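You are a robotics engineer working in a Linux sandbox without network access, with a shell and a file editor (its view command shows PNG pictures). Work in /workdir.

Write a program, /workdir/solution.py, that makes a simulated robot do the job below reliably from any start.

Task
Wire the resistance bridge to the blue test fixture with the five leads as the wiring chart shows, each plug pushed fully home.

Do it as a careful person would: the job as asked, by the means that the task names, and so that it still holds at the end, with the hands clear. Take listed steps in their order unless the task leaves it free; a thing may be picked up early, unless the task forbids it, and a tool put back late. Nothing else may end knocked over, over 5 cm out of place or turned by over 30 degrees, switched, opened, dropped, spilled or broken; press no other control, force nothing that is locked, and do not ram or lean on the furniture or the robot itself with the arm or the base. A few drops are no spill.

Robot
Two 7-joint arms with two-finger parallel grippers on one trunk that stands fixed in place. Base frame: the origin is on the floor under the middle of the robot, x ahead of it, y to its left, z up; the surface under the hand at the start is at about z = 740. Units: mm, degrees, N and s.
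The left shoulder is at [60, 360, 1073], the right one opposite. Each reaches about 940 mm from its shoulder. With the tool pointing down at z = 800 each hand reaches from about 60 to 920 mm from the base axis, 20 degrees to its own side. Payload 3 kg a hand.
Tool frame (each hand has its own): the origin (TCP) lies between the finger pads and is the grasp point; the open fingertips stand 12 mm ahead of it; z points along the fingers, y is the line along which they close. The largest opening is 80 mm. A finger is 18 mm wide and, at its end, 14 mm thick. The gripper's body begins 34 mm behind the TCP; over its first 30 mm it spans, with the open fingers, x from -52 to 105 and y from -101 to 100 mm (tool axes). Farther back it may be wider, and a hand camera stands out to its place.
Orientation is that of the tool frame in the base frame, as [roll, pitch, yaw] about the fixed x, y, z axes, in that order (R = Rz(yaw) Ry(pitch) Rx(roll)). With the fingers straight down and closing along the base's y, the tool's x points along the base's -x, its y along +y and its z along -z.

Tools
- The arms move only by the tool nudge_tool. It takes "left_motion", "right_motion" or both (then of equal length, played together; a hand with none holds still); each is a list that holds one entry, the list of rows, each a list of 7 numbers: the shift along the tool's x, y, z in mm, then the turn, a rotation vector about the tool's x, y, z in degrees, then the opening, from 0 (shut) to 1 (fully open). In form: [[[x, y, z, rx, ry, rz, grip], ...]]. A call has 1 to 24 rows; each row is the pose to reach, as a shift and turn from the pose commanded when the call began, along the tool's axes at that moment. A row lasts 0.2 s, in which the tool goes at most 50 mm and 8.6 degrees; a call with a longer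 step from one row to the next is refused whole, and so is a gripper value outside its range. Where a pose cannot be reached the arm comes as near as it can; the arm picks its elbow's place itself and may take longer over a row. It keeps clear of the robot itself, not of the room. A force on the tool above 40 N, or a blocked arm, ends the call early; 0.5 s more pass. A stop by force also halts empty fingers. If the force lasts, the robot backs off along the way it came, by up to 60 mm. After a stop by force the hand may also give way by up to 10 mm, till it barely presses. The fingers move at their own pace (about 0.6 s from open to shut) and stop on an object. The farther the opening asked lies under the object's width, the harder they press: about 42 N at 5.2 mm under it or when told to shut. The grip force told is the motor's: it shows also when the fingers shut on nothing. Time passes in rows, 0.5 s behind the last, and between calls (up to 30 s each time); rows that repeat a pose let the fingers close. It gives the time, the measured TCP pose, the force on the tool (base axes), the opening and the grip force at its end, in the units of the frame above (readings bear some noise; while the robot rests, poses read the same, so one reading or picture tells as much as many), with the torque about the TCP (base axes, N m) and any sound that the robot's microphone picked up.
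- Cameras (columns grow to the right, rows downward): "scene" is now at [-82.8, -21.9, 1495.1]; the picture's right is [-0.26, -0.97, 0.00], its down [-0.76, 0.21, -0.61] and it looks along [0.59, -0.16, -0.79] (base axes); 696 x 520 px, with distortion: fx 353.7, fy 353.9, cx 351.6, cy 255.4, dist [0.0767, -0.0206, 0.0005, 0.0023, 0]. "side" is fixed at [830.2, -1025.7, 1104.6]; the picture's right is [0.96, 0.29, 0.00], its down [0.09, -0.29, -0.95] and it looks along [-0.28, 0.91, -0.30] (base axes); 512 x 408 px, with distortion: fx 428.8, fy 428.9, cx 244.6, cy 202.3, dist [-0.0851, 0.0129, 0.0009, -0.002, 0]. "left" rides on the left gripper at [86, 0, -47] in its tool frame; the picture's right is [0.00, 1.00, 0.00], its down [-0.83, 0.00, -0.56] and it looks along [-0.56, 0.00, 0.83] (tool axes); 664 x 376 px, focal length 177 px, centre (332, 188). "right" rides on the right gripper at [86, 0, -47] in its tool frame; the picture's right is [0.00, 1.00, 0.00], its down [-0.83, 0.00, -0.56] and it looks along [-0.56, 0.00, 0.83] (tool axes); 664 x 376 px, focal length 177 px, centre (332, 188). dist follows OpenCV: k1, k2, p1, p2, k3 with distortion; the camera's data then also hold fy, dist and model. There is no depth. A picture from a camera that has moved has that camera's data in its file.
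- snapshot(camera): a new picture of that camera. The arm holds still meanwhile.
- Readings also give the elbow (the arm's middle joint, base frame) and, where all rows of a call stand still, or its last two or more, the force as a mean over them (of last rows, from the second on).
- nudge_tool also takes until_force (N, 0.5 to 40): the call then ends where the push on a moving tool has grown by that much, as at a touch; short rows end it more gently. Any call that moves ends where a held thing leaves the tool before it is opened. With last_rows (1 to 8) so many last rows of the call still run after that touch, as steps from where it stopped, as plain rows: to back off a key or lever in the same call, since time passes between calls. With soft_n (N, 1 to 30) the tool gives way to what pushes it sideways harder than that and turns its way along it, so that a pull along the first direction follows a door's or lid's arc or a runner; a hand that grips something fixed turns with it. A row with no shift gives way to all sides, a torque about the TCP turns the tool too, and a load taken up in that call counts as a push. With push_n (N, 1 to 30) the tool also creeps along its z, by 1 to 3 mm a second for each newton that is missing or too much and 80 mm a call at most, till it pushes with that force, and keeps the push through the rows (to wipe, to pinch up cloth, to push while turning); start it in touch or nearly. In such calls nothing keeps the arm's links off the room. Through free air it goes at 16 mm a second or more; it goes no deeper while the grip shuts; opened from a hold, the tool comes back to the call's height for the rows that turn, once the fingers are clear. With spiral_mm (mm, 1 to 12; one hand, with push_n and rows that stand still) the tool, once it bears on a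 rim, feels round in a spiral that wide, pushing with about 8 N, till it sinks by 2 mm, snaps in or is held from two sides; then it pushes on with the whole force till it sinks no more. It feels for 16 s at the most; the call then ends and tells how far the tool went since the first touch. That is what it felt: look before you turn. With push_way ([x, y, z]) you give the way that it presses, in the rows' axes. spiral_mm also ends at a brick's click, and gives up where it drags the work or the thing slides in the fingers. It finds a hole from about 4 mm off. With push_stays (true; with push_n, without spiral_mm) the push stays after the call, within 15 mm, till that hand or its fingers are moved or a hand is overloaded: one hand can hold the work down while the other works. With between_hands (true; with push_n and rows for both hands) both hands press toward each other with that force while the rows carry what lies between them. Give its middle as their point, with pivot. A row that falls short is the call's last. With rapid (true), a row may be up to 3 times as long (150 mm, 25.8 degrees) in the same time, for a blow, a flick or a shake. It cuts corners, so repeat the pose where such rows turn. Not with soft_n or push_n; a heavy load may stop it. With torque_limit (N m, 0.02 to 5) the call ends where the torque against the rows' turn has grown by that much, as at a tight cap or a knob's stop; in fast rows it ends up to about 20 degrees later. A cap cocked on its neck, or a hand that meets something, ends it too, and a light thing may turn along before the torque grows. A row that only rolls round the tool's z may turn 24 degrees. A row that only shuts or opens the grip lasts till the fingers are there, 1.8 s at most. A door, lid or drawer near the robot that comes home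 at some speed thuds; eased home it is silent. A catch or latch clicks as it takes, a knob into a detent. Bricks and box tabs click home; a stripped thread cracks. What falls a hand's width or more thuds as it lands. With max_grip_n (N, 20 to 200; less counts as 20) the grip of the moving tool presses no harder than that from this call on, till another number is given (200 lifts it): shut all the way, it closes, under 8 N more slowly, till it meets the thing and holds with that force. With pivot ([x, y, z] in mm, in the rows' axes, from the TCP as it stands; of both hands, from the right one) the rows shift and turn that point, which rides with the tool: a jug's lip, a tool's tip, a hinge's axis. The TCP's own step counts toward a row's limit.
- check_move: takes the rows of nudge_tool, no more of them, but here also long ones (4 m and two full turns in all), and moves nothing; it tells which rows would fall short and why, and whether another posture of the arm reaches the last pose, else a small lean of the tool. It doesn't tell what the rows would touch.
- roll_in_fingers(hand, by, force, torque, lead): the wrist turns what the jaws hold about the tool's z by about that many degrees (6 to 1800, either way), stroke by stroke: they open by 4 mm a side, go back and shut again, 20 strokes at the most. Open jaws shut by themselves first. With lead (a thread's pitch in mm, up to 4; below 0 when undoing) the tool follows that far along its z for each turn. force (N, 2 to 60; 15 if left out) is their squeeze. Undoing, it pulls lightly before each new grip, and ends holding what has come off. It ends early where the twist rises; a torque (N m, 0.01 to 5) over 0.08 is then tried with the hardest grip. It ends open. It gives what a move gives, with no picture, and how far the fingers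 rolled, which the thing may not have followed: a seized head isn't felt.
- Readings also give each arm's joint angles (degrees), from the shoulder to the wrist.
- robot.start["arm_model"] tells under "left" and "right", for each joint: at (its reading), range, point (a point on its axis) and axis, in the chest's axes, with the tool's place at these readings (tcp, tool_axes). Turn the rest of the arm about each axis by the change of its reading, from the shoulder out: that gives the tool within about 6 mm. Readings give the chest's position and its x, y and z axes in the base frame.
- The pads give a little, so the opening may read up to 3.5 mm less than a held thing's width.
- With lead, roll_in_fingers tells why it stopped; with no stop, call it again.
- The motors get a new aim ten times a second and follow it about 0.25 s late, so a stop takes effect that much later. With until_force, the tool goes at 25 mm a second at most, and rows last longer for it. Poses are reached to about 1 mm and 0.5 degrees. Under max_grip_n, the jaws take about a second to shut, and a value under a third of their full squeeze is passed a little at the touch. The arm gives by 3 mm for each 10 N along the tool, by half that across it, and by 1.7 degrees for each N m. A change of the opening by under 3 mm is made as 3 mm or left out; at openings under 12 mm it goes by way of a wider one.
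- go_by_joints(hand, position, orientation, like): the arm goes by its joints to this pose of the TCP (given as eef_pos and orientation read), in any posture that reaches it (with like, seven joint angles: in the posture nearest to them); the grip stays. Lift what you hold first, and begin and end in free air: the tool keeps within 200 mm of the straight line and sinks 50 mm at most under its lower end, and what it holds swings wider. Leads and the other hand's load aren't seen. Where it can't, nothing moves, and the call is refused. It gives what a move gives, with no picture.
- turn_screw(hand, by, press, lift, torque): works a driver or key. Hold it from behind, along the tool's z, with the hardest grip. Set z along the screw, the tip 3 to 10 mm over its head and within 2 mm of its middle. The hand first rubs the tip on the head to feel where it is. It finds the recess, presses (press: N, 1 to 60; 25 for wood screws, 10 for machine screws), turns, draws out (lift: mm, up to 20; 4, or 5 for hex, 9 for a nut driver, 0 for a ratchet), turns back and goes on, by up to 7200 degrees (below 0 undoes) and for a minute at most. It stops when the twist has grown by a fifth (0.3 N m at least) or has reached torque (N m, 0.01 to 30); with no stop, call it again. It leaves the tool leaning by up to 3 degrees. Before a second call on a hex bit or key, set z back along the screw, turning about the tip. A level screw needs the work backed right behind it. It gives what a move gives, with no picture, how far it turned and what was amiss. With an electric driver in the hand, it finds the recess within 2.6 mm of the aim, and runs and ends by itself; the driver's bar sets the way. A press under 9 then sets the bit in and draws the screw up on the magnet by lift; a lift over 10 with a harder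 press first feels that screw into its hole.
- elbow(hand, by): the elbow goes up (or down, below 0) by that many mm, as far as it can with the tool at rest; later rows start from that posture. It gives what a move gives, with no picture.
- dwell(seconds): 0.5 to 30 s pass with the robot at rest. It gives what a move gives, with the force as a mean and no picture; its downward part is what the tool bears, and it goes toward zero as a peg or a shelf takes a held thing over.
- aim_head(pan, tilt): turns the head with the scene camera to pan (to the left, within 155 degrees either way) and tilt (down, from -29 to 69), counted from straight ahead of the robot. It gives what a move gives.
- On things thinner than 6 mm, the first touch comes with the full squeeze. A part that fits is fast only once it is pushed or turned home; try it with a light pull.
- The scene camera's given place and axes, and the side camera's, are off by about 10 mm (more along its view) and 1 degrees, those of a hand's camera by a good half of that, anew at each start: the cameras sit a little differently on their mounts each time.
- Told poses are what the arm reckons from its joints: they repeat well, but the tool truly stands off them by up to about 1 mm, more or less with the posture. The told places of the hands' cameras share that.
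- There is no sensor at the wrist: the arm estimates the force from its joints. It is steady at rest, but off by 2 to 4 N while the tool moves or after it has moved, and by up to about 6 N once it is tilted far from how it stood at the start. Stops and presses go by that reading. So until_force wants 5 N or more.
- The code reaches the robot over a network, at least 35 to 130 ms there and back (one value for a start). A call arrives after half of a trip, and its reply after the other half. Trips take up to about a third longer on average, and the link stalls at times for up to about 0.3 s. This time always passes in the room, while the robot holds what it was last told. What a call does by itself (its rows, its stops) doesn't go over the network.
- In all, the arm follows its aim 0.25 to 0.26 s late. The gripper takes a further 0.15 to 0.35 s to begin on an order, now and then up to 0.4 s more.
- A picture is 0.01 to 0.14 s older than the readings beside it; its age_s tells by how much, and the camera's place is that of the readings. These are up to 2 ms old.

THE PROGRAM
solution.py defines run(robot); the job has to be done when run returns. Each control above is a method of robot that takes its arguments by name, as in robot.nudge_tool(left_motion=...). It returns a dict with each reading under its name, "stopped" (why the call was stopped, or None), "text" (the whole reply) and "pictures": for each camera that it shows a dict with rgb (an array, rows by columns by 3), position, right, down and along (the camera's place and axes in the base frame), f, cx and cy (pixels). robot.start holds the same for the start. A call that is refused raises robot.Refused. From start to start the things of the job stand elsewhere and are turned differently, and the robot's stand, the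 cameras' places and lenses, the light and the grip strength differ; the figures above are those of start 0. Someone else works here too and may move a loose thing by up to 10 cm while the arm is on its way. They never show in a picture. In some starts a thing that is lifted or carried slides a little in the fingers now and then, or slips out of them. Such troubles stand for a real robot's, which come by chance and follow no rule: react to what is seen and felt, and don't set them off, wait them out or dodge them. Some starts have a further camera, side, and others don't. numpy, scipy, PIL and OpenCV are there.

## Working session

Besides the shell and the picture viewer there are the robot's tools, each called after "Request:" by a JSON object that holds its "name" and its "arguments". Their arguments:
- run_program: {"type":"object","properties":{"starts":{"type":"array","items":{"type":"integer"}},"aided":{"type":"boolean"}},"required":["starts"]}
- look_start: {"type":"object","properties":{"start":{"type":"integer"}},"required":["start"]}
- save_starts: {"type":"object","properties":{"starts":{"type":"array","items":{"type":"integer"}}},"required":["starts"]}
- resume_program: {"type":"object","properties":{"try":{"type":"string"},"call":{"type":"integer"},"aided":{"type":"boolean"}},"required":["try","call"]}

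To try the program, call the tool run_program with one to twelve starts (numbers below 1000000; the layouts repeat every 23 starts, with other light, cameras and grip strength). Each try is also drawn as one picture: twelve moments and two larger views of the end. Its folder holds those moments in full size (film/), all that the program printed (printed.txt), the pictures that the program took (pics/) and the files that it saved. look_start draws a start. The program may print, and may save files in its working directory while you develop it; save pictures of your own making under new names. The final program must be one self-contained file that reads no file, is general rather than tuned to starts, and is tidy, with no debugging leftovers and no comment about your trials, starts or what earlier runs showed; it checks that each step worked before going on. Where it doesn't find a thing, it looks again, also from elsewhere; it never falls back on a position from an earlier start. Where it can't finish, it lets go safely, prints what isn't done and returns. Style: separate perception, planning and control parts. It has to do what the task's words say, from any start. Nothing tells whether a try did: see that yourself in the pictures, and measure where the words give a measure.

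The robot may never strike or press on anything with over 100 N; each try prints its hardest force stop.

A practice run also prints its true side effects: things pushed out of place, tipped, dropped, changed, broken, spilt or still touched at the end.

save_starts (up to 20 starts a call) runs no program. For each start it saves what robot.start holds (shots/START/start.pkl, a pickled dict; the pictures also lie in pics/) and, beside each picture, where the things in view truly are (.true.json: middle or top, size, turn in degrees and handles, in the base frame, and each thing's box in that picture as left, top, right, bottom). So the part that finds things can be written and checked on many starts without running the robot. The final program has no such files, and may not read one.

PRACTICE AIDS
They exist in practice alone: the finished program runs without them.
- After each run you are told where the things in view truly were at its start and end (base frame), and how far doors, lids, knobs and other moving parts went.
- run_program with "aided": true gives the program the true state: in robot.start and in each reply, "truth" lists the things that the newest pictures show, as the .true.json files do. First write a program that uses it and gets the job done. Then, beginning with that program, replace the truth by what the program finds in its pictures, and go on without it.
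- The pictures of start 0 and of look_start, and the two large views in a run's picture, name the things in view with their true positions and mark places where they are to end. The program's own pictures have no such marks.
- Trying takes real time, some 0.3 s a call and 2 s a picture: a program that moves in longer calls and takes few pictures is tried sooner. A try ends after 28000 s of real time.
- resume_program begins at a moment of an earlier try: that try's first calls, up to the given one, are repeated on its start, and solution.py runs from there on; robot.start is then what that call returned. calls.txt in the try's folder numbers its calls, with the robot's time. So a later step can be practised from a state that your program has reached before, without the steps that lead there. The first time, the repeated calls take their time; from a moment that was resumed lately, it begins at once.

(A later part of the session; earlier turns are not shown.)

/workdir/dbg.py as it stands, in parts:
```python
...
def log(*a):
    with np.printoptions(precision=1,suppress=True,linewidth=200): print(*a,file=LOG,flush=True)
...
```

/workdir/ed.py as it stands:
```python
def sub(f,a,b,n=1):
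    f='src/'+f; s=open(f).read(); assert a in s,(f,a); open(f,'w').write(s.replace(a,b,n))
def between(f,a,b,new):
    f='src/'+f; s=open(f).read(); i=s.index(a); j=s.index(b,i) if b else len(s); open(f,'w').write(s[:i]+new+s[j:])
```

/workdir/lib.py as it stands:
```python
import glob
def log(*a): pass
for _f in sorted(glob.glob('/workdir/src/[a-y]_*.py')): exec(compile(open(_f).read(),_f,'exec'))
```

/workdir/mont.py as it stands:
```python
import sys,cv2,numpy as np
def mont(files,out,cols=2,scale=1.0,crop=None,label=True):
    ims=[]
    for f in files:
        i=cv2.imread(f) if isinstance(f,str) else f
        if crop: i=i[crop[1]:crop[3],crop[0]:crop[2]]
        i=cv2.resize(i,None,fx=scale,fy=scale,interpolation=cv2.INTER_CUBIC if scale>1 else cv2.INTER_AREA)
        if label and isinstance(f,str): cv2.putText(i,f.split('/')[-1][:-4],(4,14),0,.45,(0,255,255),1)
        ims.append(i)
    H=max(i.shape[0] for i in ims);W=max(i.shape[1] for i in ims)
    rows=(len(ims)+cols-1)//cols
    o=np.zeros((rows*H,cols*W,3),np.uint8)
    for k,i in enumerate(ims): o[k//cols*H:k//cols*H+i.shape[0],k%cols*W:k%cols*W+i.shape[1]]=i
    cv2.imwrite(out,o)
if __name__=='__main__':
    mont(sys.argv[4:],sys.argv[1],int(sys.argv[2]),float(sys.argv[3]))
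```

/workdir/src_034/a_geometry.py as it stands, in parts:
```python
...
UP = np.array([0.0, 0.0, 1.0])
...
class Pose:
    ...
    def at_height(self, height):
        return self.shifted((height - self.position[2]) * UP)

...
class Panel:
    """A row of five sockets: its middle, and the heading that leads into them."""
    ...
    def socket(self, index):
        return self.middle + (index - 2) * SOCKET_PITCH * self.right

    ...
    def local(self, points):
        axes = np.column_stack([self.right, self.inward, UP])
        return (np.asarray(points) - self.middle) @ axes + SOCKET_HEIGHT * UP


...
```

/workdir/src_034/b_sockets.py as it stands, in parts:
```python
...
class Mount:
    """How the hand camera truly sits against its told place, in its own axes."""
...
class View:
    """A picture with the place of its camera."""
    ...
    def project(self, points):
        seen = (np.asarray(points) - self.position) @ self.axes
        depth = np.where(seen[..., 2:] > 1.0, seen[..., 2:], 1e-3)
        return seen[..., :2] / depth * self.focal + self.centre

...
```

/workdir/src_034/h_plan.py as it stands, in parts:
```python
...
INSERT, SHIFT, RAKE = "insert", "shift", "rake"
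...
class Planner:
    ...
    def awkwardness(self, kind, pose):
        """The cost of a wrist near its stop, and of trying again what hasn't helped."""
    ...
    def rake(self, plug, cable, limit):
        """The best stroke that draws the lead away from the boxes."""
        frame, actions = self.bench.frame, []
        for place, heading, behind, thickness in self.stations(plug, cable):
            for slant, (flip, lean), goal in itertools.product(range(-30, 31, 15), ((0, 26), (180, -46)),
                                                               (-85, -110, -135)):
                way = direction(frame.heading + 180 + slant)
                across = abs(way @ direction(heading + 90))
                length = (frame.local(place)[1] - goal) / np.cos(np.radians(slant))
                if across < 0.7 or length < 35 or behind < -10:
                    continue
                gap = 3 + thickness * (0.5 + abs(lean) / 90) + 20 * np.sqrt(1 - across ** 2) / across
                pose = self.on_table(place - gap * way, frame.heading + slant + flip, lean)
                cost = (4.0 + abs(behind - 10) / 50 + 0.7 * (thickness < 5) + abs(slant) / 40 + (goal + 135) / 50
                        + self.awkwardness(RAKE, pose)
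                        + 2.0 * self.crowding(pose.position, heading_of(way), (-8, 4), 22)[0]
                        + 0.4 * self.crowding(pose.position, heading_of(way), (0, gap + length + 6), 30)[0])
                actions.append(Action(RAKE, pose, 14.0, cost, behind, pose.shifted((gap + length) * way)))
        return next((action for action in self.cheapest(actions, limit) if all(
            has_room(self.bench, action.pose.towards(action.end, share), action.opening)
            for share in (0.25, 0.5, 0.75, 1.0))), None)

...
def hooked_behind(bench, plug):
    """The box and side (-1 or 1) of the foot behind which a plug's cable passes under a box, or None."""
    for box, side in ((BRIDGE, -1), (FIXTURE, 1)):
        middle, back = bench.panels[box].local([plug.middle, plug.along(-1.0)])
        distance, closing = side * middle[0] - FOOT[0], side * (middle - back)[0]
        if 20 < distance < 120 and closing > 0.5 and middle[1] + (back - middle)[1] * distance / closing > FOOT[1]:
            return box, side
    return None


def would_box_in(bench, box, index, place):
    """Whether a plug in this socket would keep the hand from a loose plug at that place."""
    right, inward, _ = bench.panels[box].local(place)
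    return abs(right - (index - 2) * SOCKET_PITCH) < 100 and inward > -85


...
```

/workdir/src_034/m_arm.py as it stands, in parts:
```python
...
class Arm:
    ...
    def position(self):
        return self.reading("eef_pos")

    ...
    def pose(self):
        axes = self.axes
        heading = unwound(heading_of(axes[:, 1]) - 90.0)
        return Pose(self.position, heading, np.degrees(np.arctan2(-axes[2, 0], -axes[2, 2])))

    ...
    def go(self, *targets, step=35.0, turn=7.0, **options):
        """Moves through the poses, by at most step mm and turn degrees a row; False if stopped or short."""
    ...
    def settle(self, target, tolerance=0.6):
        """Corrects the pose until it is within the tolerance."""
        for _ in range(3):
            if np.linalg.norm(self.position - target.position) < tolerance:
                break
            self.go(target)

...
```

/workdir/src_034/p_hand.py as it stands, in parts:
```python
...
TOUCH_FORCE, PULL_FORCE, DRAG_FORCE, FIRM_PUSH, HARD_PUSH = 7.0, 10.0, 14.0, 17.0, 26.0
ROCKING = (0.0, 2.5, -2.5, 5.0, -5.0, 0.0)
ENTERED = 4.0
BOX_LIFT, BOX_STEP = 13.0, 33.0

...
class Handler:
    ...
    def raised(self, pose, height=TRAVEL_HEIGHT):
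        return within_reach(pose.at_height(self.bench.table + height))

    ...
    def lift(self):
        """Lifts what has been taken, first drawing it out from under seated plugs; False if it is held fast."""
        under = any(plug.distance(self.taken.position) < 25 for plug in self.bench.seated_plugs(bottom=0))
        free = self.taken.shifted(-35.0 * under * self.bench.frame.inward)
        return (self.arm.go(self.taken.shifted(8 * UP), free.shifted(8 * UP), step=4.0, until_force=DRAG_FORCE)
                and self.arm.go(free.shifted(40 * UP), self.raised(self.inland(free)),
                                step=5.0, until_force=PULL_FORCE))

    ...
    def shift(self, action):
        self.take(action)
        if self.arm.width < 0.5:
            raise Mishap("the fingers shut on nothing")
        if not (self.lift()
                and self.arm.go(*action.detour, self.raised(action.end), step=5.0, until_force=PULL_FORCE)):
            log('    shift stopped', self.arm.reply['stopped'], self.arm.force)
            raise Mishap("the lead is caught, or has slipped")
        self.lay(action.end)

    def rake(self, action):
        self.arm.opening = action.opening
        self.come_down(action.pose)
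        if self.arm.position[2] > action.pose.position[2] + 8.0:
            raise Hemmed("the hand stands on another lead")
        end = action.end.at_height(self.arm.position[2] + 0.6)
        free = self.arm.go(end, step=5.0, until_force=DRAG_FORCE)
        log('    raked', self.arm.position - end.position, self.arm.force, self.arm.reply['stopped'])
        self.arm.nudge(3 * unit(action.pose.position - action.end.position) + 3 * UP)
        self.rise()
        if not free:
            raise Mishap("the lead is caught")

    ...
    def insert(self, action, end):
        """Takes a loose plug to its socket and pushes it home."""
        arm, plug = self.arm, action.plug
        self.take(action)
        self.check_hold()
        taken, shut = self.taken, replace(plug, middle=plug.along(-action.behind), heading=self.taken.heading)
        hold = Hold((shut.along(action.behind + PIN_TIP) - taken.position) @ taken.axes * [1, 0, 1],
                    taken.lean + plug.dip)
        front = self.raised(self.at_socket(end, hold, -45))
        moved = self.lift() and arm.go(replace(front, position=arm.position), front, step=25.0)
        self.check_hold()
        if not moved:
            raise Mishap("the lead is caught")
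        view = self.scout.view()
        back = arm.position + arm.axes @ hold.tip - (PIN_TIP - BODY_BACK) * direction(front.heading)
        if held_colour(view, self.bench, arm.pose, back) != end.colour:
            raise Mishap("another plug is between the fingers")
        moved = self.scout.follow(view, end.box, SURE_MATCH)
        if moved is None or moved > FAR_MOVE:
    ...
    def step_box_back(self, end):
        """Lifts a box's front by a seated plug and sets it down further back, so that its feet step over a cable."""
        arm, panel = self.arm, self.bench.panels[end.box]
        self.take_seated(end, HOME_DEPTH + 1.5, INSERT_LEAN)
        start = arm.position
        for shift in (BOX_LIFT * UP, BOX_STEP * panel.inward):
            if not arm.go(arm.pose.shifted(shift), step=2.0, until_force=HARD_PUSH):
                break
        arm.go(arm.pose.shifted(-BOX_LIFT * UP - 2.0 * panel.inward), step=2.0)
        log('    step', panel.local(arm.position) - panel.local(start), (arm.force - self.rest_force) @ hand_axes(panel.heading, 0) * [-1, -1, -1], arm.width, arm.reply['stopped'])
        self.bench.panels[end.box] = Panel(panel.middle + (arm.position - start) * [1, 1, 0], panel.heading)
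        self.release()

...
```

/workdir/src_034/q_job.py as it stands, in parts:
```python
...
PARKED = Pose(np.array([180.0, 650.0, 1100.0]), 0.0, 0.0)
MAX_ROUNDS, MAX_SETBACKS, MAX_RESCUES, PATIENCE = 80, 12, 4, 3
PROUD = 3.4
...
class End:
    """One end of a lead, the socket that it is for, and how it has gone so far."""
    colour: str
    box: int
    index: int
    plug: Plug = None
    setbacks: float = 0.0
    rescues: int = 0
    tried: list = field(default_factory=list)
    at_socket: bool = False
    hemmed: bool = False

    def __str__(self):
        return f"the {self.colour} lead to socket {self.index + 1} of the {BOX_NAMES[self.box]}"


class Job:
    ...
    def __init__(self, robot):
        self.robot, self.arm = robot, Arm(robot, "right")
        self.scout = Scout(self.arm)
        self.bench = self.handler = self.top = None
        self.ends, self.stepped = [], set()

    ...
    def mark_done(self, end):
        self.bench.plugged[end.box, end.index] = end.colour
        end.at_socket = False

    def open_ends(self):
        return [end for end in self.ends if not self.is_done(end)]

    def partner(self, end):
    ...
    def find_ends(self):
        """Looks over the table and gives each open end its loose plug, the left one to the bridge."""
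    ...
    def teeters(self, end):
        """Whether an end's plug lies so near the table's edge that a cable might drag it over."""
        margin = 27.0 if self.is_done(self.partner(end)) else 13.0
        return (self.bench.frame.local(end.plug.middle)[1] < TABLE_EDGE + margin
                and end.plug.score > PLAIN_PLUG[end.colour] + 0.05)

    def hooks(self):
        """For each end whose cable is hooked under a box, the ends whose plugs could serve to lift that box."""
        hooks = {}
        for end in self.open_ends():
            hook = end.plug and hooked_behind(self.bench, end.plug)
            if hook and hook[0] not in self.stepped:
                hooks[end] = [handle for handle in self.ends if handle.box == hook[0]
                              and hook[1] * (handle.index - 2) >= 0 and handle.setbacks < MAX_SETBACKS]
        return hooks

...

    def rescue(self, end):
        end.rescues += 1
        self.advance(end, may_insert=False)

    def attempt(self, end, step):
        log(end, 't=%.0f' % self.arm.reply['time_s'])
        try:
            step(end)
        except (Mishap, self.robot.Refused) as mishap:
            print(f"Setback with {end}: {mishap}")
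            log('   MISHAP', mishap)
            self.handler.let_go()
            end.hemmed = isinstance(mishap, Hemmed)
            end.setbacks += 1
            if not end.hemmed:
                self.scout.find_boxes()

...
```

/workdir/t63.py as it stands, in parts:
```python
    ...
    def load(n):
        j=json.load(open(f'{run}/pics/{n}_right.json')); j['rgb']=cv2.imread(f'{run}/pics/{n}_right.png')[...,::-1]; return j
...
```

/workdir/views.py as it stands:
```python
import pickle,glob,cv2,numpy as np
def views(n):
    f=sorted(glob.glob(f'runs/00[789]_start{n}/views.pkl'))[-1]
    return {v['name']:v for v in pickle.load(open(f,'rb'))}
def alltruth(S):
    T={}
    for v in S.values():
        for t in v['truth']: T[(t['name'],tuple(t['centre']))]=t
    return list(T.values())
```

View /workdir/v/a.png

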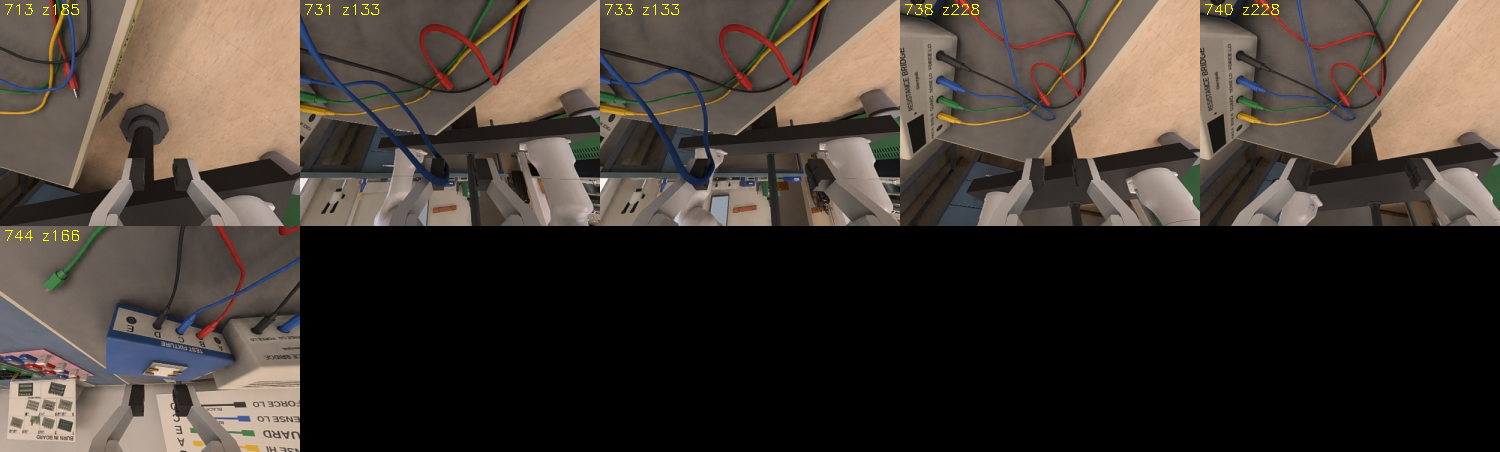

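```bash
cd /workdir && awk '$1>=688 && $1<=730' runs/034_start235/calls.txt | tr '\n' ';'; echo; cat src/m_arm.py; cat runs/034_start235/pics/731_right.json | head -c 700
```

```text
688 1124.1 s nudge_tool;689 1124.1 s snapshot;690 1126.0 s nudge_tool;691 1126.1 s snapshot;692 1127.3 s nudge_tool;693 1127.3 s snapshot;694 1131.3 s nudge_tool;695 1131.4 s snapshot;696 1133.3 s nudge_tool;697 1133.3 s snapshot;698 1135.1 s nudge_tool;699 1135.1 s snapshot;700 1137.7 s nudge_tool;701 1137.7 s snapshot;702 1143.9 s nudge_tool;703 1143.9 s snapshot;704 1148.9 s nudge_tool;705 1151.6 s nudge_tool;706 1154.4 s nudge_tool;707 1156.8 s nudge_tool;708 1158.2 s nudge_tool;709 1159.5 s nudge_tool;710 1162.3 s nudge_tool;711 1164.8 s nudge_tool;712 1167.0 s nudge_tool;713 1168.3 s nudge_tool;714 1171.3 s nudge_tool;715 1172.9 s nudge_tool;716 1174.2 s nudge_tool;717 1176.2 s nudge_tool;718 1176.2 s snapshot;719 1177.8 s nudge_tool;720 1177.8 s snapshot;721 1179.0 s nudge_tool;722 1182.7 s nudge_tool;723 1182.8 s snapshot;724 1183.7 s elbow;725 1185.5 s nudge_tool;726 1185.5 s snapshot;727 1187.3 s nudge_tool;728 1187.3 s snapshot;729 1189.1 s nudge_tool;730 1189.2 s snapshot;

# =============================================================================
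# Control: one arm
# =============================================================================

class Arm:
    """Moves one arm through poses, and keeps its latest readings."""

    MAX_POSES, MAX_ROWS, MAX_STEP, MAX_TURN = 18, 24, 48.0, 8.2
    FULL_OPENING = 80.0
    POSTURE = [-55.0, -60.0, 75.0, 135.0, 60.0, 75.0, -25.0]

    def __init__(self, robot, side):
        self.robot, self.side = robot, side
        self.reply = robot.start
        self.opening = self.FULL_OPENING
        self.snapped = False

    def reading(self, name):
        return np.array(self.reply[f"{self.side}_{name}"], float)

    @property
    def position(self):
        return self.reading("eef_pos")

    @property
    def width(self):
        return float(self.reading("width"))

    @property
    def force(self):
        return self.reading("ft_force")

    @property
    def axes(self):
        return Rotation.from_euler("xyz", self.reading("orientation"), degrees=True).as_matrix()

    @property
    def pose(self):
        axes = self.axes
        heading = unwound(heading_of(axes[:, 1]) - 90.0)
        return Pose(self.position, heading, np.degrees(np.arctan2(-axes[2, 0], -axes[2, 2])))

    def rows_to(self, poses):
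        """The rows that lead through these poses, with more between them where a step would be too long."""
        position, axes, moves = self.position, self.axes, [np.zeros(6)]
        for pose in poses:
            move = np.concatenate([(pose.position - position) @ axes,
                                   Rotation.from_matrix(axes.T @ pose.axes).as_rotvec(degrees=True)])
            turn = np.degrees(Rotation.from_matrix(turned(moves[-1][3:]).T @ turned(move[3:])).magnitude())
            count = int(max(np.linalg.norm(move[:3] - moves[-1][:3]) / self.MAX_STEP, turn / self.MAX_TURN)) + 1
            moves += list(np.linspace(moves[-1], move, count + 1)[1:])
        return [[*map(float, move), self.opening / self.FULL_OPENING] for move in moves[1:]]

    def play(self, rows, **options):
        self.reply = self.robot.nudge_tool(**{f"{self.side}_motion": [rows]}, **options)
        self.snapped |= "snap" in str(self.reply.get("heard"))
        return self.reply["stopped"] is None

    def nudge(self, shift, rows=2, **options):
        """Shifts the commanded pose, which under load is not the measured one."""
        row = [*map(float, shift @ self.axes), 0.0, 0.0, 0.0, self.opening / self.FULL_OPENING]
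        return self.play([row] * rows, **options)

    def tilt(self, angle, about):
        """Adds to the commanded lean, turning about a place."""
        count = int(abs(angle) / 1.2) + 1
        rows = [[0.0, 0.0, 0.0, 0.0, -angle * min((k + 1) / count, 1.0), 0.0, self.opening / self.FULL_OPENING]
                for k in range(count + 1)]
        return self.play(rows, pivot=[*map(float, (about - self.position) @ self.axes)])

    def sway(self, angle):
        """Tips the hand sideways, and back again."""
        shares = [*np.linspace(0, 1, 9)[1:], 1.0, 1.0, *np.linspace(1, 0, 9)[1:]]
        return self.play([[0.0, 0.0, 0.0, float(share * angle), 0.0, 0.0, self.opening / self.FULL_OPENING]
                          for share in shares])

    def go(self, *targets, step=35.0, turn=7.0, **options):
        """Moves through the poses, by at most step mm and turn degrees a row; False if stopped or short."""
        path, last = [], self.pose
        for target in targets:
            angle = np.hypot(target.heading - last.heading, target.lean - last.lean)
            count = int(max(np.linalg.norm(target.position - last.position) / step, angle / turn)) + 1
            poses = [last.towards(target, (k + 1) / count) for k in range(count)]
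            path += [within_reach(pose) if angle > 30 else pose for pose in poses[:-1]] + [target]
            last = target
        for part in np.array_split(np.arange(len(path)), -(-len(path) // self.MAX_POSES)):
            if not self.play(self.rows_to([path[k] for k in part])[:self.MAX_ROWS], **options):
                return False
            if not self.is_at(path[part[-1]], distance=15.0, angle=8.0):
                return False
        return True

    def settle(self, target, tolerance=0.6):
        """Corrects the pose until it is within the tolerance."""
        for _ in range(3):
            if np.linalg.norm(self.position - target.position) < tolerance:
                break
            self.go(target)

    def is_at(self, pose, distance=2.5, angle=2.5):
        askew = np.degrees(Rotation.from_matrix(self.axes.T @ pose.axes).magnitude())
        return np.linalg.norm(self.position - pose.position) < distance and askew < angle

    def take_posture(self):
        """Goes to a high pose by the joints, with the elbow swung inwards."""
        self.reply = self.robot.go_by_joints(hand=self.side, position=[470.0, -280.0, 1070.0],
                                             orientation=[180.0, 0.0, 180.0], like=self.POSTURE)

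    def keep_posture(self, lost=False):
        """Brings the elbow back to its swing; the tool stays where it is unless the posture is lost."""
        elbow = posture(self.pose)[0]
        if abs(elbow[2] - self.reading("elbow")[2]) > 20:
            self.reply = self.robot.elbow(hand=self.side, by=float(elbow[2] - self.reading("elbow")[2]))
        joints = self.reading("joint angles")
        if lost or np.linalg.norm(elbow - self.reading("elbow")) > 150 or joints[0] < -150 or joints[5] < 0:
            log('      POSTURE LOST', lost, self.reading('joint angles'), self.reading('elbow') - elbow)
            self.go(within_reach(self.pose.at_height(max(self.position[2], 1000.0))))
            self.take_posture()

    def grip(self, opening):
        self.opening = opening
        self.nudge(np.zeros(3))

    def picture(self):
        return self.robot.snapshot(camera=self.side)["pictures"][self.side]

{"position": [645.9, -118.6, 873.6], "right": [-0.3011, -0.9536, -0.001], "down": [-0.4707, 0.1478, 0.8698], "along": [-0.8293, 0.2624, -0.4934], "f": 177.2, "cx": 332.0, "cy": 188.0, "age_s": 0.033}
```

```bash
cd /workdir && cat > t68.py <<'E'
import sys,glob
run='runs/'+sys.argv[1]; a,b=int(sys.argv[2]),int(sys.argv[3])
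pics=sorted(int(f.split('/')[-1].split('_')[0]) for f in glob.glob(run+'/pics/*_right.png'))[1:]
calls=[l.split() for l in open(run+'/calls.txt')]
snaps=[c for c in calls if c[3]=='snapshot']
print(len(pics),len(snaps))
m={int(c[0]):p for c,p in zip(snaps,pics)}
lo=min(c for c,p in m.items() if p>=a); hi=max(c for c,p in m.items() if p<=b)
t=0
for c in calls:
    if lo<=int(c[0])<=hi: print(c[0],'%.1f'%(float(c[1])-t),c[3][:5],m.get(int(c[0]),''),end='; ')
    t=float(c[1])
E
python t68.py 034_start235 709 747; echo; ls runs/034_start235/pics | grep -v "_right" | head
```

```text
391 391
653 0.1 snaps 710; 654 3.1 elbow ; 655 1.5 nudge ; 656 0.0 snaps 713; 657 2.9 nudge ; 658 2.6 nudge ; 659 2.7 nudge ; 660 1.3 nudge ; 661 1.4 nudge ; 662 2.8 nudge ; 663 2.7 nudge ; 664 3.2 nudge ; 665 2.9 nudge ; 666 0.8 nudge ; 667 2.5 nudge ; 668 2.6 nudge ; 669 2.8 nudge ; 670 1.6 nudge ; 671 1.3 nudge ; 672 2.0 nudge ; 673 0.0 snaps 731; 674 1.8 nudge ; 675 0.0 snaps 733; 676 2.8 nudge ; 677 4.4 nudge ; 678 4.2 nudge ; 679 1.5 nudge ; 680 0.1 snaps 738; 681 1.7 nudge ; 682 0.1 snaps 740; 683 0.9 nudge ; 684 2.5 nudge ; 685 2.5 nudge ; 686 0.1 snaps 744; 687 13.9 elbow ; 688 1.3 nudge ; 689 0.0 snaps 747; 
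000_left.json
000_left.png
000_scene.json
000_scene.png
000_side.json
000_side.png
```

```bash
cd /workdir && cat > t69.py <<'E'
from tl import *
import json
run='runs/034_start235'
turn,shift,P,white,k,names,starts=pickle.load(open('t52.pkl','rb'))
m=Mount(); m.turn,m.shift=turn,shift; P=[Panel(*p) for p in P]
ims=[]
for n in ('713','731','733','738'):
    j=json.load(open(f'{run}/pics/{n}_right.json')); im=cv2.imread(f'{run}/pics/{n}_right.png'); j['rgb']=im[...,::-1]
    v=View(j,m,24.); im=im.copy()
    print(n,P[0].local(v.position).round())
    for p in P:
        for i in range(5):
            q=v.project(np.array([p.socket(i),p.socket(i)-40*p.inward])).round().astype(int)
            cv2.line(im,tuple(q[0]),tuple(q[1]),(255,0,255),1)
    ims.append(im)
cv2.imwrite('v/a.png',np.vstack([np.hstack(ims[:2]),np.hstack(ims[2:])]))
E
python t69.py
```

```text
713 [ 156. -320.  177.]
731 [ 163. -136.  126.]
733 [ 163. -137.  126.]
738 [ 156. -140.  220.]
```

View /workdir/v/a.png

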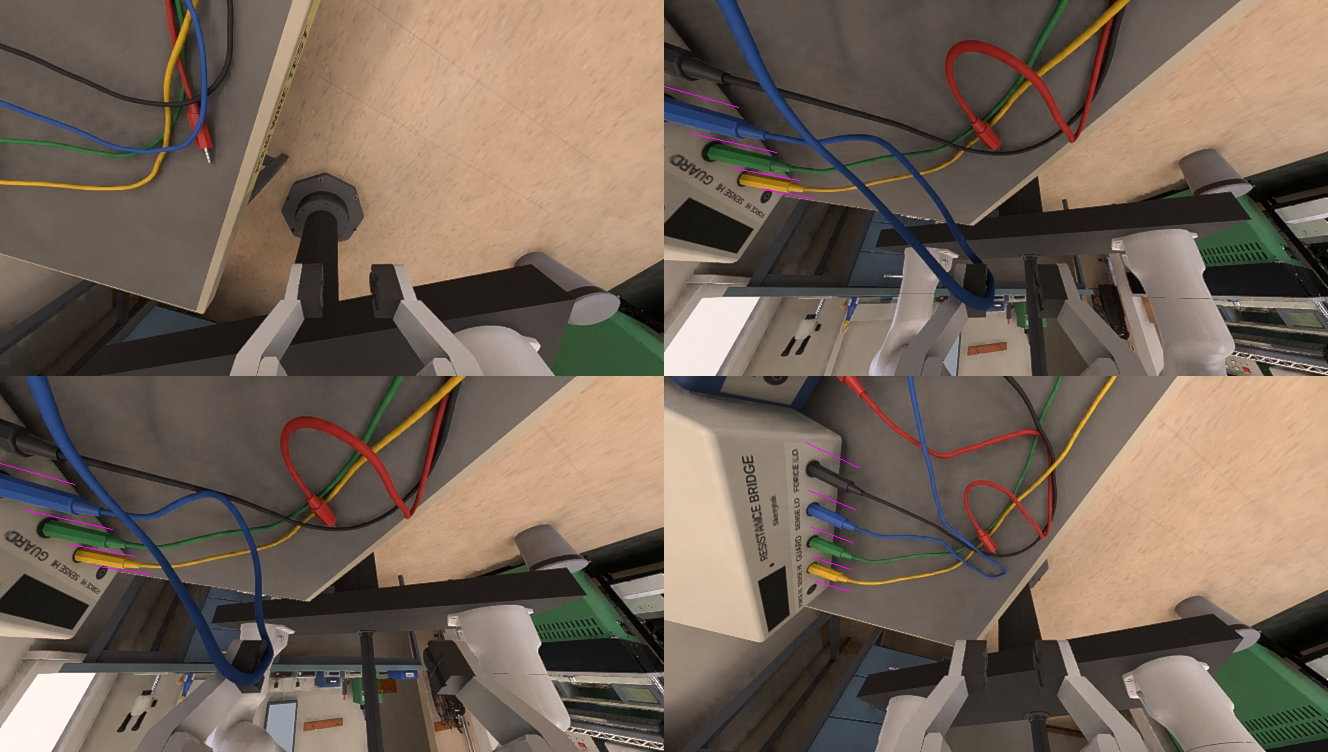

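```bash
cd /workdir && python t52.py 034_start238 0 5 6 7 8 9 10 11 12 13 14 15 && cp v/a.png v/b.png
```

```text
[(0, '030'), (1, '076'), (2, '110'), (3, '161'), (4, '189'), (5, '217'), (6, '255'), (7, '290'), (8, '350'), (9, '400'), (10, '434'), (11, '485'), (12, '520'), (13, '551'), (14, '595'), (15, '640'), (16, '672'), (17, '723'), (18, '766'), (19, '798'), (20, '852')]
```

View /workdir/v/b.png

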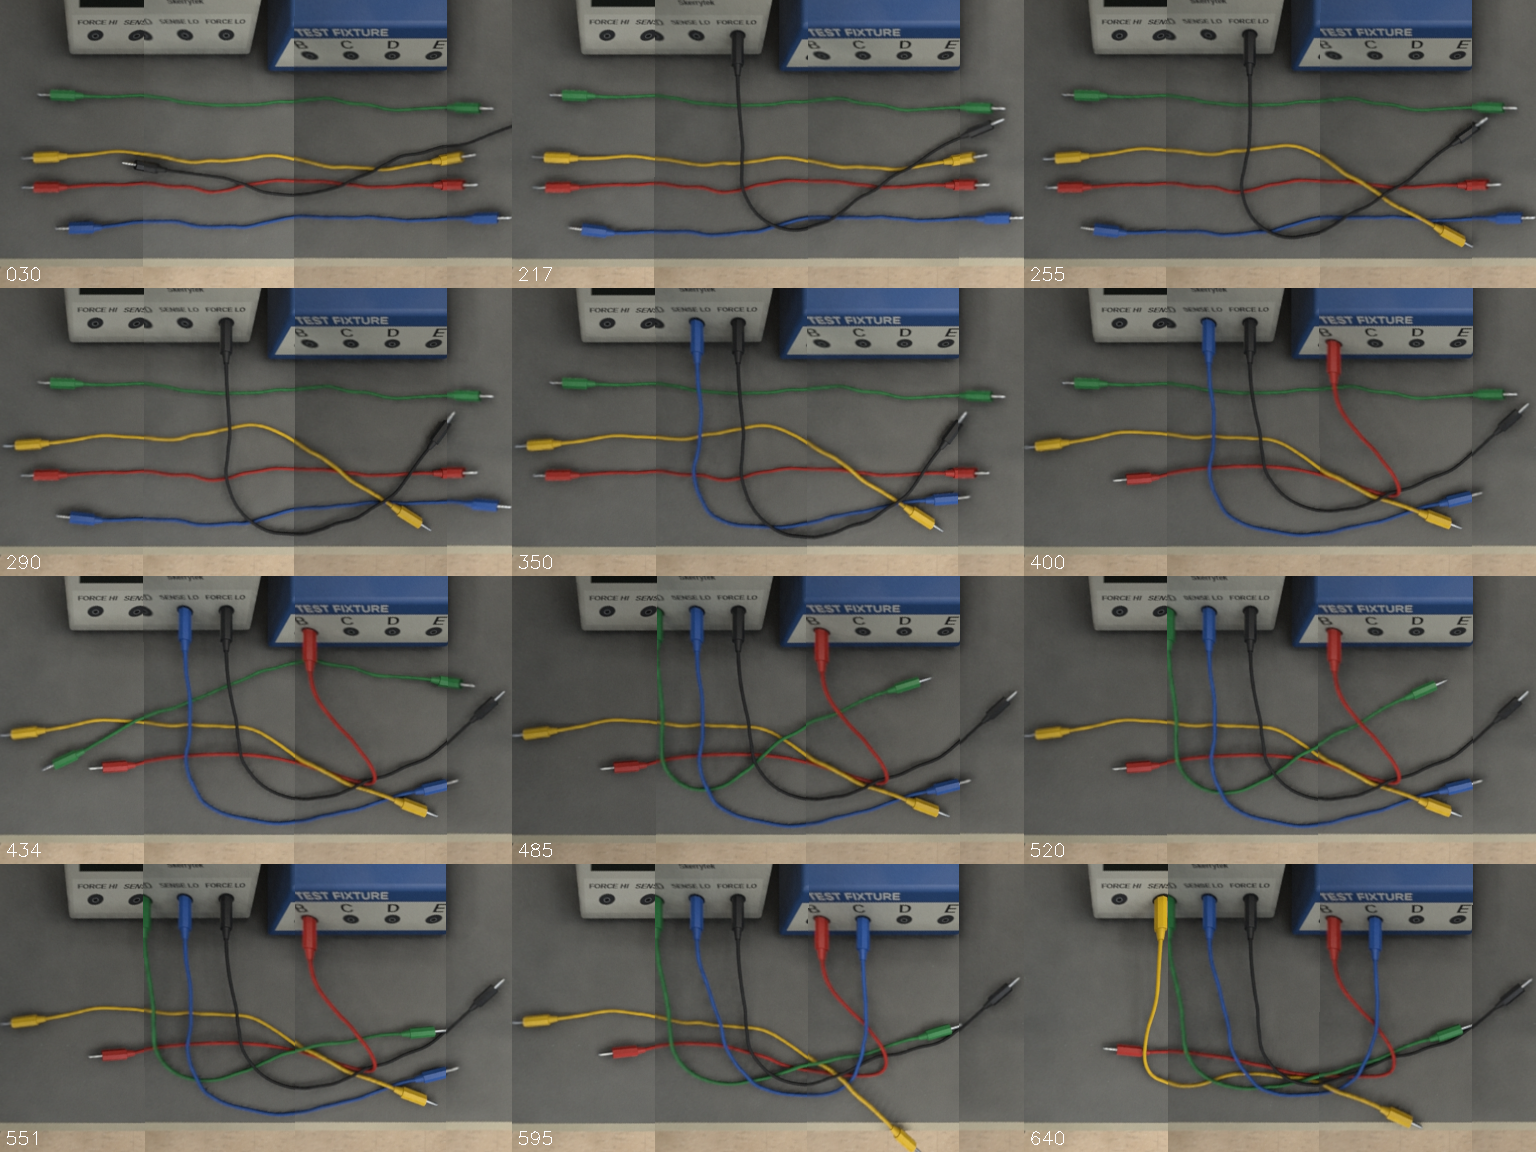

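```bash
cd /workdir && grep -h -B3 "raked" runs/0[12][0-9]_*/printed.txt runs/03*/printed.txt | grep -v "^--" | grep -E "rake |down|raked" | tail -75 | cut -c1-150 | sed 's/a force on the tool//; s/  */ /g' | awk '{print}' | cut -c1-125
```

```text
(no output)
```

```bash
cd /workdir && ls runs | cut -c1-3 | uniq -c | tr '\n' ' '; grep -l "raked" runs/*/* 2>/dev/null | grep -v solution.py | tail -5; cat dbg.py dbg2.py; cat res2.py | head -60
```

```text
      1 003       1 004       1 005       1 006       4 007      10 008       9 009       3 010      12 011       3 012       1 013       1 014       3 015       1 016       3 017       6 018       2 019      12 020      12 021       1 022       1 023       1 024       1 025      12 026      12 027       1 028       1 029      12 030       1 031       1 032      12 033      12 034 runs/026_start172/log.txt
runs/026_start173/log.txt
runs/026_start178/log.txt
runs/026_start180/log.txt
runs/026_start182/log.txt

# ---- development helpers ----
import pickle,time,sys
LOG=open('log.txt','w')
def log(*a):
    with np.printoptions(precision=1,suppress=True,linewidth=200): print(*a,file=LOG,flush=True)
def truth(r):
    T=r.get('truth',[]); return T['things'] if isinstance(T,dict) else T
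def true_plugs(robot,col,cams=('scene',)):
    T=[]
    for c in cams:
        try: T+=[t for t in truth(robot.snapshot(camera=c)) if t not in T]
        except Exception as e: pass
    P=[t for t in T if t['name']==col+' banana plug']; L=[t for t in T if t['name']==col+' test lead']
    out=[]
    for t in P:
        c=np.array(t['centre']); hd=t.get('yaw',0)+90
        if L:
            e=min(np.array(L[0]['corners']),key=lambda e:np.linalg.norm(e-c))
            if direction(hd)@(c-e)<0: hd+=180
        out.append((c,wrap(hd),t.get('tilt')))
    out.sort(key=lambda a:a[0]@direction(-45))
    return out
PICS=[]
def _picture(self):
    r=self.robot.snapshot(camera=self.side); p=r['pictures'][self.side]
    PICS.append(dict(truth=truth(r),opening=self.opening,t=self.reply['time_s'],by=[sys._getframe(k).f_code.co_name for k in (2,3)],pic={k:(cv2.imencode('.png',v)[1] if k=='rgb' else v) for k,v in p.items()}))
    with open('pics.pkl','ab') as f: pickle.dump(PICS[-1],f)
    return p
Arm.picture=_picture
# ---- development wrappers ----
_survey=Scout.survey
def survey(self):
    _survey(self); pickle.dump((self.mount.turn,self.mount.shift,[(p.middle,p.heading) for p in self.bench.panels],self.bench.white,len(PICS)),open('cal.pkl','wb'))
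    log('mount',self.mount.turn,self.mount.shift,[(p.middle,round(float(p.heading),1)) for p in self.bench.panels])
Scout.survey=survey
_attempt=Job.attempt
def attempt(self,end,step):
    LOG.write('#p%d c%d '%(len(PICS),CALLS[0]))
    with open('state.pkl','ab') as f: pickle.dump((len(PICS),CALLS[0],[(p.middle,p.heading) for p in self.bench.panels],dict(self.bench.plugged),self.handler.aim),f)
    return _attempt(self,end,step)
Job.attempt=attempt
CALLS=[0]
_run=run
class Counted:
    def __init__(s,r): s.r=r
    def __getattr__(s,k):
        v=getattr(s.r,k)
        if k in('start','Refused'): return v
        def f(**kw): CALLS[0]+=1; return v(**kw)
        return f
def run(robot):
    t=time.time(); _run(Counted(robot)); log('END wall %.0f'%(time.time()-t))
_play=Arm.play
def play(self,rows,**o):
    ok=_play(self,rows,**o)
    [log('      SHORT', l[-90:], self.reading('joint angles')) for l in self.reply['text'].split('\n') if 'out of reach' in l]
    st=str(self.reply['stopped'])
    if not ok and (not o.keys()&{'until_force','spiral_mm'} or np.linalg.norm(self.force)>25): log('   STOP c%d'%CALLS[0],[sys._getframe(k).f_code.co_name for k in (1,2,3,4)],self.force,st[:150])
    return ok
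Arm.play=play
def resume2(run,pk,missing,panels=None):
    def prepare(self):
        import json
        t,s,P,w,k,names,starts=pickle.load(open('/workdir/'+pk,'rb')); sc=self.scout; sc.mount=Mount(t,s); P=[Panel(*p) for p in P]
        def load(n):
            j=json.load(open(f'/workdir/runs/{run}/pics/{n}_right.json')); j['rgb']=cv2.imread(f'/workdir/runs/{run}/pics/{n}_right.png')[...,::-1]; return View(j,sc.mount,24.)
        sc.faces=[Face(load(names[k+4+i]),P[i],LABEL_HEIGHTS[i]) for i in (0,1)]
        self.ends=[End(*e) for e in working_order(dict(red=(0,1),yellow=(1,0),green=(2,4),blue=(3,2),black=(4,3)))]
        sc.bench=self.bench=Bench(P[0],list(P),w,{(e.box,e.index):e.colour for e in self.ends if (e.box,e.index) not in missing})
        for n,p in (panels or {}).items(): self.bench.panels[n]=p
        self.handler=Handler(self.arm,sc); self.arm.opening=RELEASE_OPENING; self.stepped={0}
        pickle.dump((t,s,[(p.middle,p.heading) for p in P],w,0),open('cal.pkl','wb'))
        sc.find_boxes()
    Job.prepare=prepare
```

```bash
cd /workdir && grep -h -B2 "raked" runs/02[16]_*/log.txt | grep -v "^--" | sed 's/  */ /g' | awk '/ rake /{a=$4" "$5" "$6" "$7" "$8" "$9" "$10" "$11} /down/{d=$0; sub(/(True|False).*/,"",d)} /raked/{print a"|"d"|"substr($0,1,75)}' | tail -40
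```

```text
10 hd 44 lean 26 op 14 [341.| down [-0.1 0.6 0.1] [-2.8 0.1 6.7] | raked [ 6.8 6.6 -0.7] [-3.3 -1.1 3.4] stopped in row 12 (right hand): the 
10 hd -135 lean -46 op 14 [291.4| down [-0.3 -0.3 0. ] [-3.1 -0.4 1.3] | raked [21.8 22.6 3.5] [-4. -0.2 -1.3] stopped in row 7 (right hand): the f
10 hd -104 lean -46 op 14 [316.6| down [-0.4 0.1 -0.1] [ 1. -1.5 0.5] | raked [ 9. 35.6 3.3] [ 0.1 -1. 1.3] stopped in row 5 (right hand): the for
10 hd 60 lean 26 op 14 [171.9| down [ 0.7 0.2 14.7] [-1.3 1.2 4. ] | raked [ 1. -1.9 -0.9] [ 0.8 -1.5 1.9] None
38 hd 45 lean 26 op 14 [282.2| down [-0.1 -0.5 0.7] [-0.4 -1.6 -1.1] | raked [-0.4 0.9 -0.2] [-0.4 0.1 0.1] None
10 hd 45 lean 26 op 14 [366.1| down [ 0.1 -0.6 1.1] [0.6 0.1 0.8] | raked [ 0.3 1.1 -0.4] [ 1.7 0.2 -1.1] None
-5 hd -134 lean -46 op 14 [-89.9| down [0.4 0.1 0.8] [ 0.7 -0.6 2.2] | raked [44. 44.2 3.5] [1.9 0.8 0.7] stopped in row 12 (right hand): the for
58 hd -119 lean -46 op 14 [272.9| down [-0.5 0. 1.1] [ 1.6 -0.1 1. ] | raked [-0.6 -0.3 -0.9] [ 0.7 -0.6 0.2] None
10 hd 44 lean 26 op 14 [351.1| down [ 0.3 -0. -0.3] [-0.3 0.2 5.6] | raked [37.9 38.4 -0.6] [-2. 0. 2.8] stopped in row 3 (right hand): the for
-5 hd 44 lean 26 op 14 [367.4| down [ 0.2 0.1 -0.6] [-0.6 -0.1 5.7] | raked [13.8 14.7 -0.3] [ 1.7 -0.2 2.1] stopped in row 9 (right hand): the 
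10 hd 44 lean 26 op 14 [283.8| down [ 0.1 -0. -0.1] [ 0.5 -0.1 0.1] | raked [-0.2 0.8 0.1] [ 2.2 0.8 -0.6] None
10 hd -119 lean -46 op 14 [269.4| down [ 0.2 0.4 -0.1] [-0.3 -1.6 2.8] | raked [19.3 32.1 3.1] [-1. -1.2 1.5] stopped in row 9 (right hand): the fo
10 hd -120 lean -46 op 14 [337.| down [ 0.4 0.5 -0.2] [-2.5 -0.3 5.2] | raked [38.2 66.3 2.2] [-0.8 -0.6 0. ] stopped in row 13 (right hand): the 
38 hd 44 lean 26 op 14 [293.7| down [ 0.9 1.3 12. ] [0.4 0.6 1.5] | raked [-1. -1.5 -0.1] [ 0.4 -0.8 -0.9] None
38 hd 44 lean 26 op 14 [292.9| down [-0.1 -0.3 13. ] [ 0.3 -1.8 -0.3] | raked [ 0. 0.3 -0.5] [ 0.6 -0.1 -0.2] None
10 hd -120 lean -46 op 14 [305.4| down [ 0.3 -0. 0.2] [ 0. -0.5 0.5] | raked [0.9 2.3 3.5] [1.9 1.4 9.4] None
38 hd 60 lean 26 op 14 [239.4| down [ 0.2 0.5 10. ] [-1.2 0.4 1.4] | raked [ 0.2 -0.8 0.6] [-0.5 0.4 0.7] None
10 hd -119 lean -46 op 14 [265.9| down [1.3 0. 0. ] [-1.5 1.7 1. ] | raked [1.3 2.4 4.4] [ 2.2 6.4 12.1] None
-5 hd 14 lean 26 op 14 [-64.6| down [0.7 0.4 0.7] [-0.3 1.9 1.7] | raked [ 0.4 -0.8 -0.9] [4.4 2.1 4. ] None
2 hd 44 lean 26 op 14 [294.8| down [ 0.4 -0.8 0.5] [-1.9 1.1 1.2] | raked [ 0.2 0.7 -0.5] [1. 3.2 0.3] None
10 hd 44 lean 26 op 14 [304.4| down [ 0.7 0.6 -0.3] [1.3 1.4 3.5] | raked [50.1 49.8 -0.7] [-2. -1. 1.4] stopped in row 6 (right hand): the fo
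10 hd 44 lean 26 op 14 [313.9| down [ 0.1 -0.1 -0.3] [-2.7 0.2 5.4] | raked [25.5 25.9 -0.6] [-1.3 -1.3 2. ] stopped in row 10 (right hand): the
10 hd 44 lean 26 op 14 [306.1| down [-0.3 0.6 -0.5] [-2. 0.6 4.5] | raked [40.2 39.9 -0.3] [-4. -3.1 3.9] stopped in row 2 (right hand): the f
-5 hd 45 lean 26 op 14 [-93.1| down [-0.1 -0.2 0.1] [-0.4 1.6 2.1] | raked [0.6 0.1 0.4] [0.5 3.5 0. ] None
10 hd -119 lean -46 op 14 [358.| down [ 0.3 0.8 -0.4] [-1.7 3.3 5.9] | raked [13.8 24.2 2.2] [-2.6 2.2 1.4] stopped in row 6 (right hand): the fo
58 hd 45 lean 26 op 14 [280.8| down [ 0.1 -0.3 0.5] [-0.8 -1.2 0.4] | raked [-0.7 0.4 -0.1] [ 0.7 0.6 -0.4] None
2 hd -134 lean -46 op 14 [-71.8| down [-0.1 0.1 0.2] [0.5 1.2 6.7] | raked [35.3 36.4 2.2] [1.7 1.5 1.9] stopped in row 10 (right hand): the fo
10 hd 45 lean 26 op 14 [-63.4| down [-0.6 -0.5 0.3] [0.7 0.1 0.5] | raked [0.6 0.1 0. ] [0.2 0.1 0.7] None
38 hd 45 lean 26 op 14 [280.5| down [ 0.2 0.5 11.5] [-0.3 0.5 0.8] | raked [38.5 37.9 -0.1] [-2.1 1. -0.5] stopped in row 8 (right hand): the f
10 hd 44 lean 26 op 14 [350.8| down [ 0.2 0.1 -0.6] [ 0.1 -1.4 1.9] | raked [14.4 13.6 -1. ] [-1.9 -0.1 2.4] stopped in row 10 (right hand): the
10 hd 44 lean 26 op 14 [286.3| down [-0.5 0.2 -0.9] [-1. -0.4 4.1] | raked [28. 27.1 -0.8] [-2.5 -2.2 5.5] stopped in row 7 (right hand): the f
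-5 hd 59 lean 26 op 14 [307.7| down [-0.1 -0.3 -0.8] [-0.2 -0.8 3.4] | raked [ 0.3 0.3 -0.4] [2.7 3.1 4.7] None
10 hd -119 lean -46 op 14 [272.1| down [ 0.1 -0.2 -0. ] [2.4 0.8 2.7] | raked [32.7 53.9 3.8] [ 3.7 -0.6 1.1] stopped in row 3 (right hand): the f
158 hd 45 lean 26 op 14 [131.| down [ 0.3 -0.3 -0.1] [ 1.5 -1.5 -0.3] | raked [-0.3 0.7 0. ] [-0.2 -0.8 0.1] None
10 hd -119 lean -46 op 14 [320.6| down [ 0.5 0.7 -0.4] [-0.2 -0.9 1.8] | raked [30.6 52. 1.2] [ 2.1 -1.8 -0.5] stopped in row 8 (right hand): the f
10 hd 45 lean 26 op 14 [337.5| down [ 0.6 -0.6 -0.4] [-0.4 0. 3. ] | raked [ 6. 7.4 -0.4] [ 0.9 -1. 1.4] stopped in row 13 (right hand): the fo
10 hd 60 lean 26 op 14 [291.2| down [0.2 0. 0.2] [ 2.2 -1.4 -0.4] | raked [0.1 0.6 0. ] [ 2.2 -1.8 -0.8] None
```

```bash
cd /workdir && cat > /tmp/p1.py <<'E'
from ed import *
# guarded carries
sub('p_hand.py','''        moved = self.lift() and arm.go(replace(front, position=arm.position), front, step=25.0)
''','''        moved = self.lift() and arm.go(replace(front, position=arm.position), front, step=20.0, until_force=DRAG_FORCE)
''')
sub('p_hand.py','self.raised(action.end), step=5.0, until_force=PULL_FORCE)):','self.raised(action.end), step=12.0, until_force=PULL_FORCE)):')
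# rake clear of the mat
sub('p_hand.py','''        end = action.end.at_height(self.arm.position[2] + 0.6)
''','''        end = action.end.at_height(self.arm.position[2] + RAKE_GAP)
        self.arm.settle(action.pose.at_height(end.position[2]), tolerance=0.5)
''')
sub('p_hand.py','ENTERED = 4.0\n','ENTERED, RAKE_GAP = 4.0, 1.5\n')
sub('h_plan.py','''itertools.product(range(-30, 31, 15), ((0, 26), (180, -46)),
                                                               (-85, -110, -135)):''','''itertools.product(range(-30, 31, 15), RAKE_LEANS, (-85, -110, -135)):''')
sub('h_plan.py','BRINK = ','RAKE_LEANS = ((0, 26), (180, -38), (180, -46))      # each with the turn of the hand that goes with it\nBRINK = ')
sub('h_plan.py','''                        + self.awkwardness(RAKE, pose)
''','''                        + abs(lean) / 40 + self.awkwardness(RAKE, pose)
''')
sub('h_plan.py','cost = (4.0 + abs(behind - 10) / 50','cost = (3.3 + abs(behind - 10) / 50')
# step towards the box's middle
sub('p_hand.py','''        """Lifts a box's front by a seated plug and sets it down further back, so that its feet step over a cable."""
''','''        """Lifts a box's front by a seated plug and sets it down further back, so that its feet step over a cable.

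        The push is aimed at the middle of the box, which then doesn't turn.
        """
''')
sub('p_hand.py','''        start = arm.position
        for shift in (BOX_LIFT * UP, BOX_STEP * panel.inward):''','''        start = arm.position
        for shift in (BOX_LIFT * UP, BOX_STEP * (panel.inward - 0.33 * (end.index - 2) * panel.right)):''')
sub('p_hand.py','BOX_LIFT, BOX_STEP = 13.0, 33.0','BOX_LIFT, BOX_STEP = 13.0, 35.0')
sub('h_plan.py','''    """The box and side (-1 or 1) of the foot behind which a plug's cable passes under a box, or None."""''','''    """The box under which a plug's cable passes behind a foot, or None."""''')
sub('h_plan.py','            return box, side\n','            return box\n')
# the job
sub('q_job.py','    setbacks: float = 0.0\n','    setbacks: float = 0.0\n    mishaps: int = 0\n')
sub('q_job.py','= 80, 12, 4, 3','= 80, 14, 4, 3')
sub('q_job.py','self.ends, self.stepped = [], set()','self.ends, self.stepped, self.freed = [], set(), set()')
sub('q_job.py','''        end.at_socket = False

    def open_ends''','''        end.at_socket = False
        for other in self.ends:
            other.mishaps = min(other.mishaps, PATIENCE - 1)

    def open_ends''')
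sub('q_job.py','            end.setbacks += 1\n','            end.setbacks, end.mishaps = end.setbacks + 1, end.mishaps + 1\n')
between('q_job.py','    def hooks(self):','    def rescue(self, end):','''    def at_risk(self, other, end):
        """Whether a loose plug may fall, or be boxed in or drawn against the boxes, in the work on another end."""
        near = other if other.colour == end.colour and end in self.freed else end
        return self.teeters(other) or would_box_in(self.bench, near.box, near.index, other.plug.middle)

    def next_step(self, hopeful):
        """The end to work on next, and what to call for it.

        A lead that is hooked under a box waits till a seated plug can serve to lift the box, and then goes
        first.  An end that gives trouble lets another go first.  A plug that is at risk is first moved.
        """
        for end in hopeful:
            if end.at_socket:
                return end, self.recover
        self.find_ends()
        hooks = {end: hooked_behind(self.bench, end.plug) for end in hopeful if end.plug}
        hooks = {end: box for end, box in hooks.items() if box is not None and box not in self.stepped}
        for (end, box), handle in itertools.product(hooks.items(), filter(self.is_done, self.ends)):
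            if handle.box == box and abs(handle.index - 2) <= 1 and handle.setbacks < MAX_SETBACKS:
                log('unhook', end)
                self.freed.add(end)
                return handle, self.unhook
        hooked = [end.colour for end in hooks]
        end = min(hopeful, key=lambda end: (end.colour in hooked, end.mishaps // PATIENCE, end not in self.freed))
        for other in hopeful:
            if (other is not end and other.plug and other.colour not in hooked and other.rescues < MAX_RESCUES
                    and self.at_risk(other, end)):
                log('rescue before', end)
                return other, self.rescue
        return end, self.advance

''')
E
PYTHONPATH=. python /tmp/p1.py && python final.py && python -c "import solution" && ./mk.sh dbg2.py && python -c "import solution" && cat t56.py | head -30
```

```text
1943 lines
from tl import *
run=sys.argv[1]; R,V,b,k=setup2('runs/'+run)
idx=[int(l.split()[0][2:])-4 for l in open('runs/'+run+'/log.txt') if l.startswith('#p')]
if len(sys.argv)>2: idx=[idx[int(a)] for a in sys.argv[2:]]
ims=[]
for i in idx:
    top=TopView(V[i:i+4],b,(-200,-290),(440,70),1.25)
    rgb=np.zeros(top.places.shape,np.float32); near=np.full(top.seen.shape,np.inf)
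    for v in V[i:i+4]:
        d=np.where(behind_hand(v,top.places),np.inf,np.linalg.norm(top.places-v.position,axis=-1))
        rgb=np.where((d<near)[...,None],np.nan_to_num(v.sample(v.rgb,top.places)),rgb); near=np.minimum(near,d)
    im=rgb[::-1,:,::-1].astype(np.uint8).copy(); cv2.putText(im,str(i+4),(5,280),0,.6,(255,255,255),1); ims.append(im)
while len(ims)%3: ims.append(0*ims[0])
cv2.imwrite('v/a.png',np.vstack([np.hstack(ims[i:i+3]) for i in range(0,len(ims),3)]))
```

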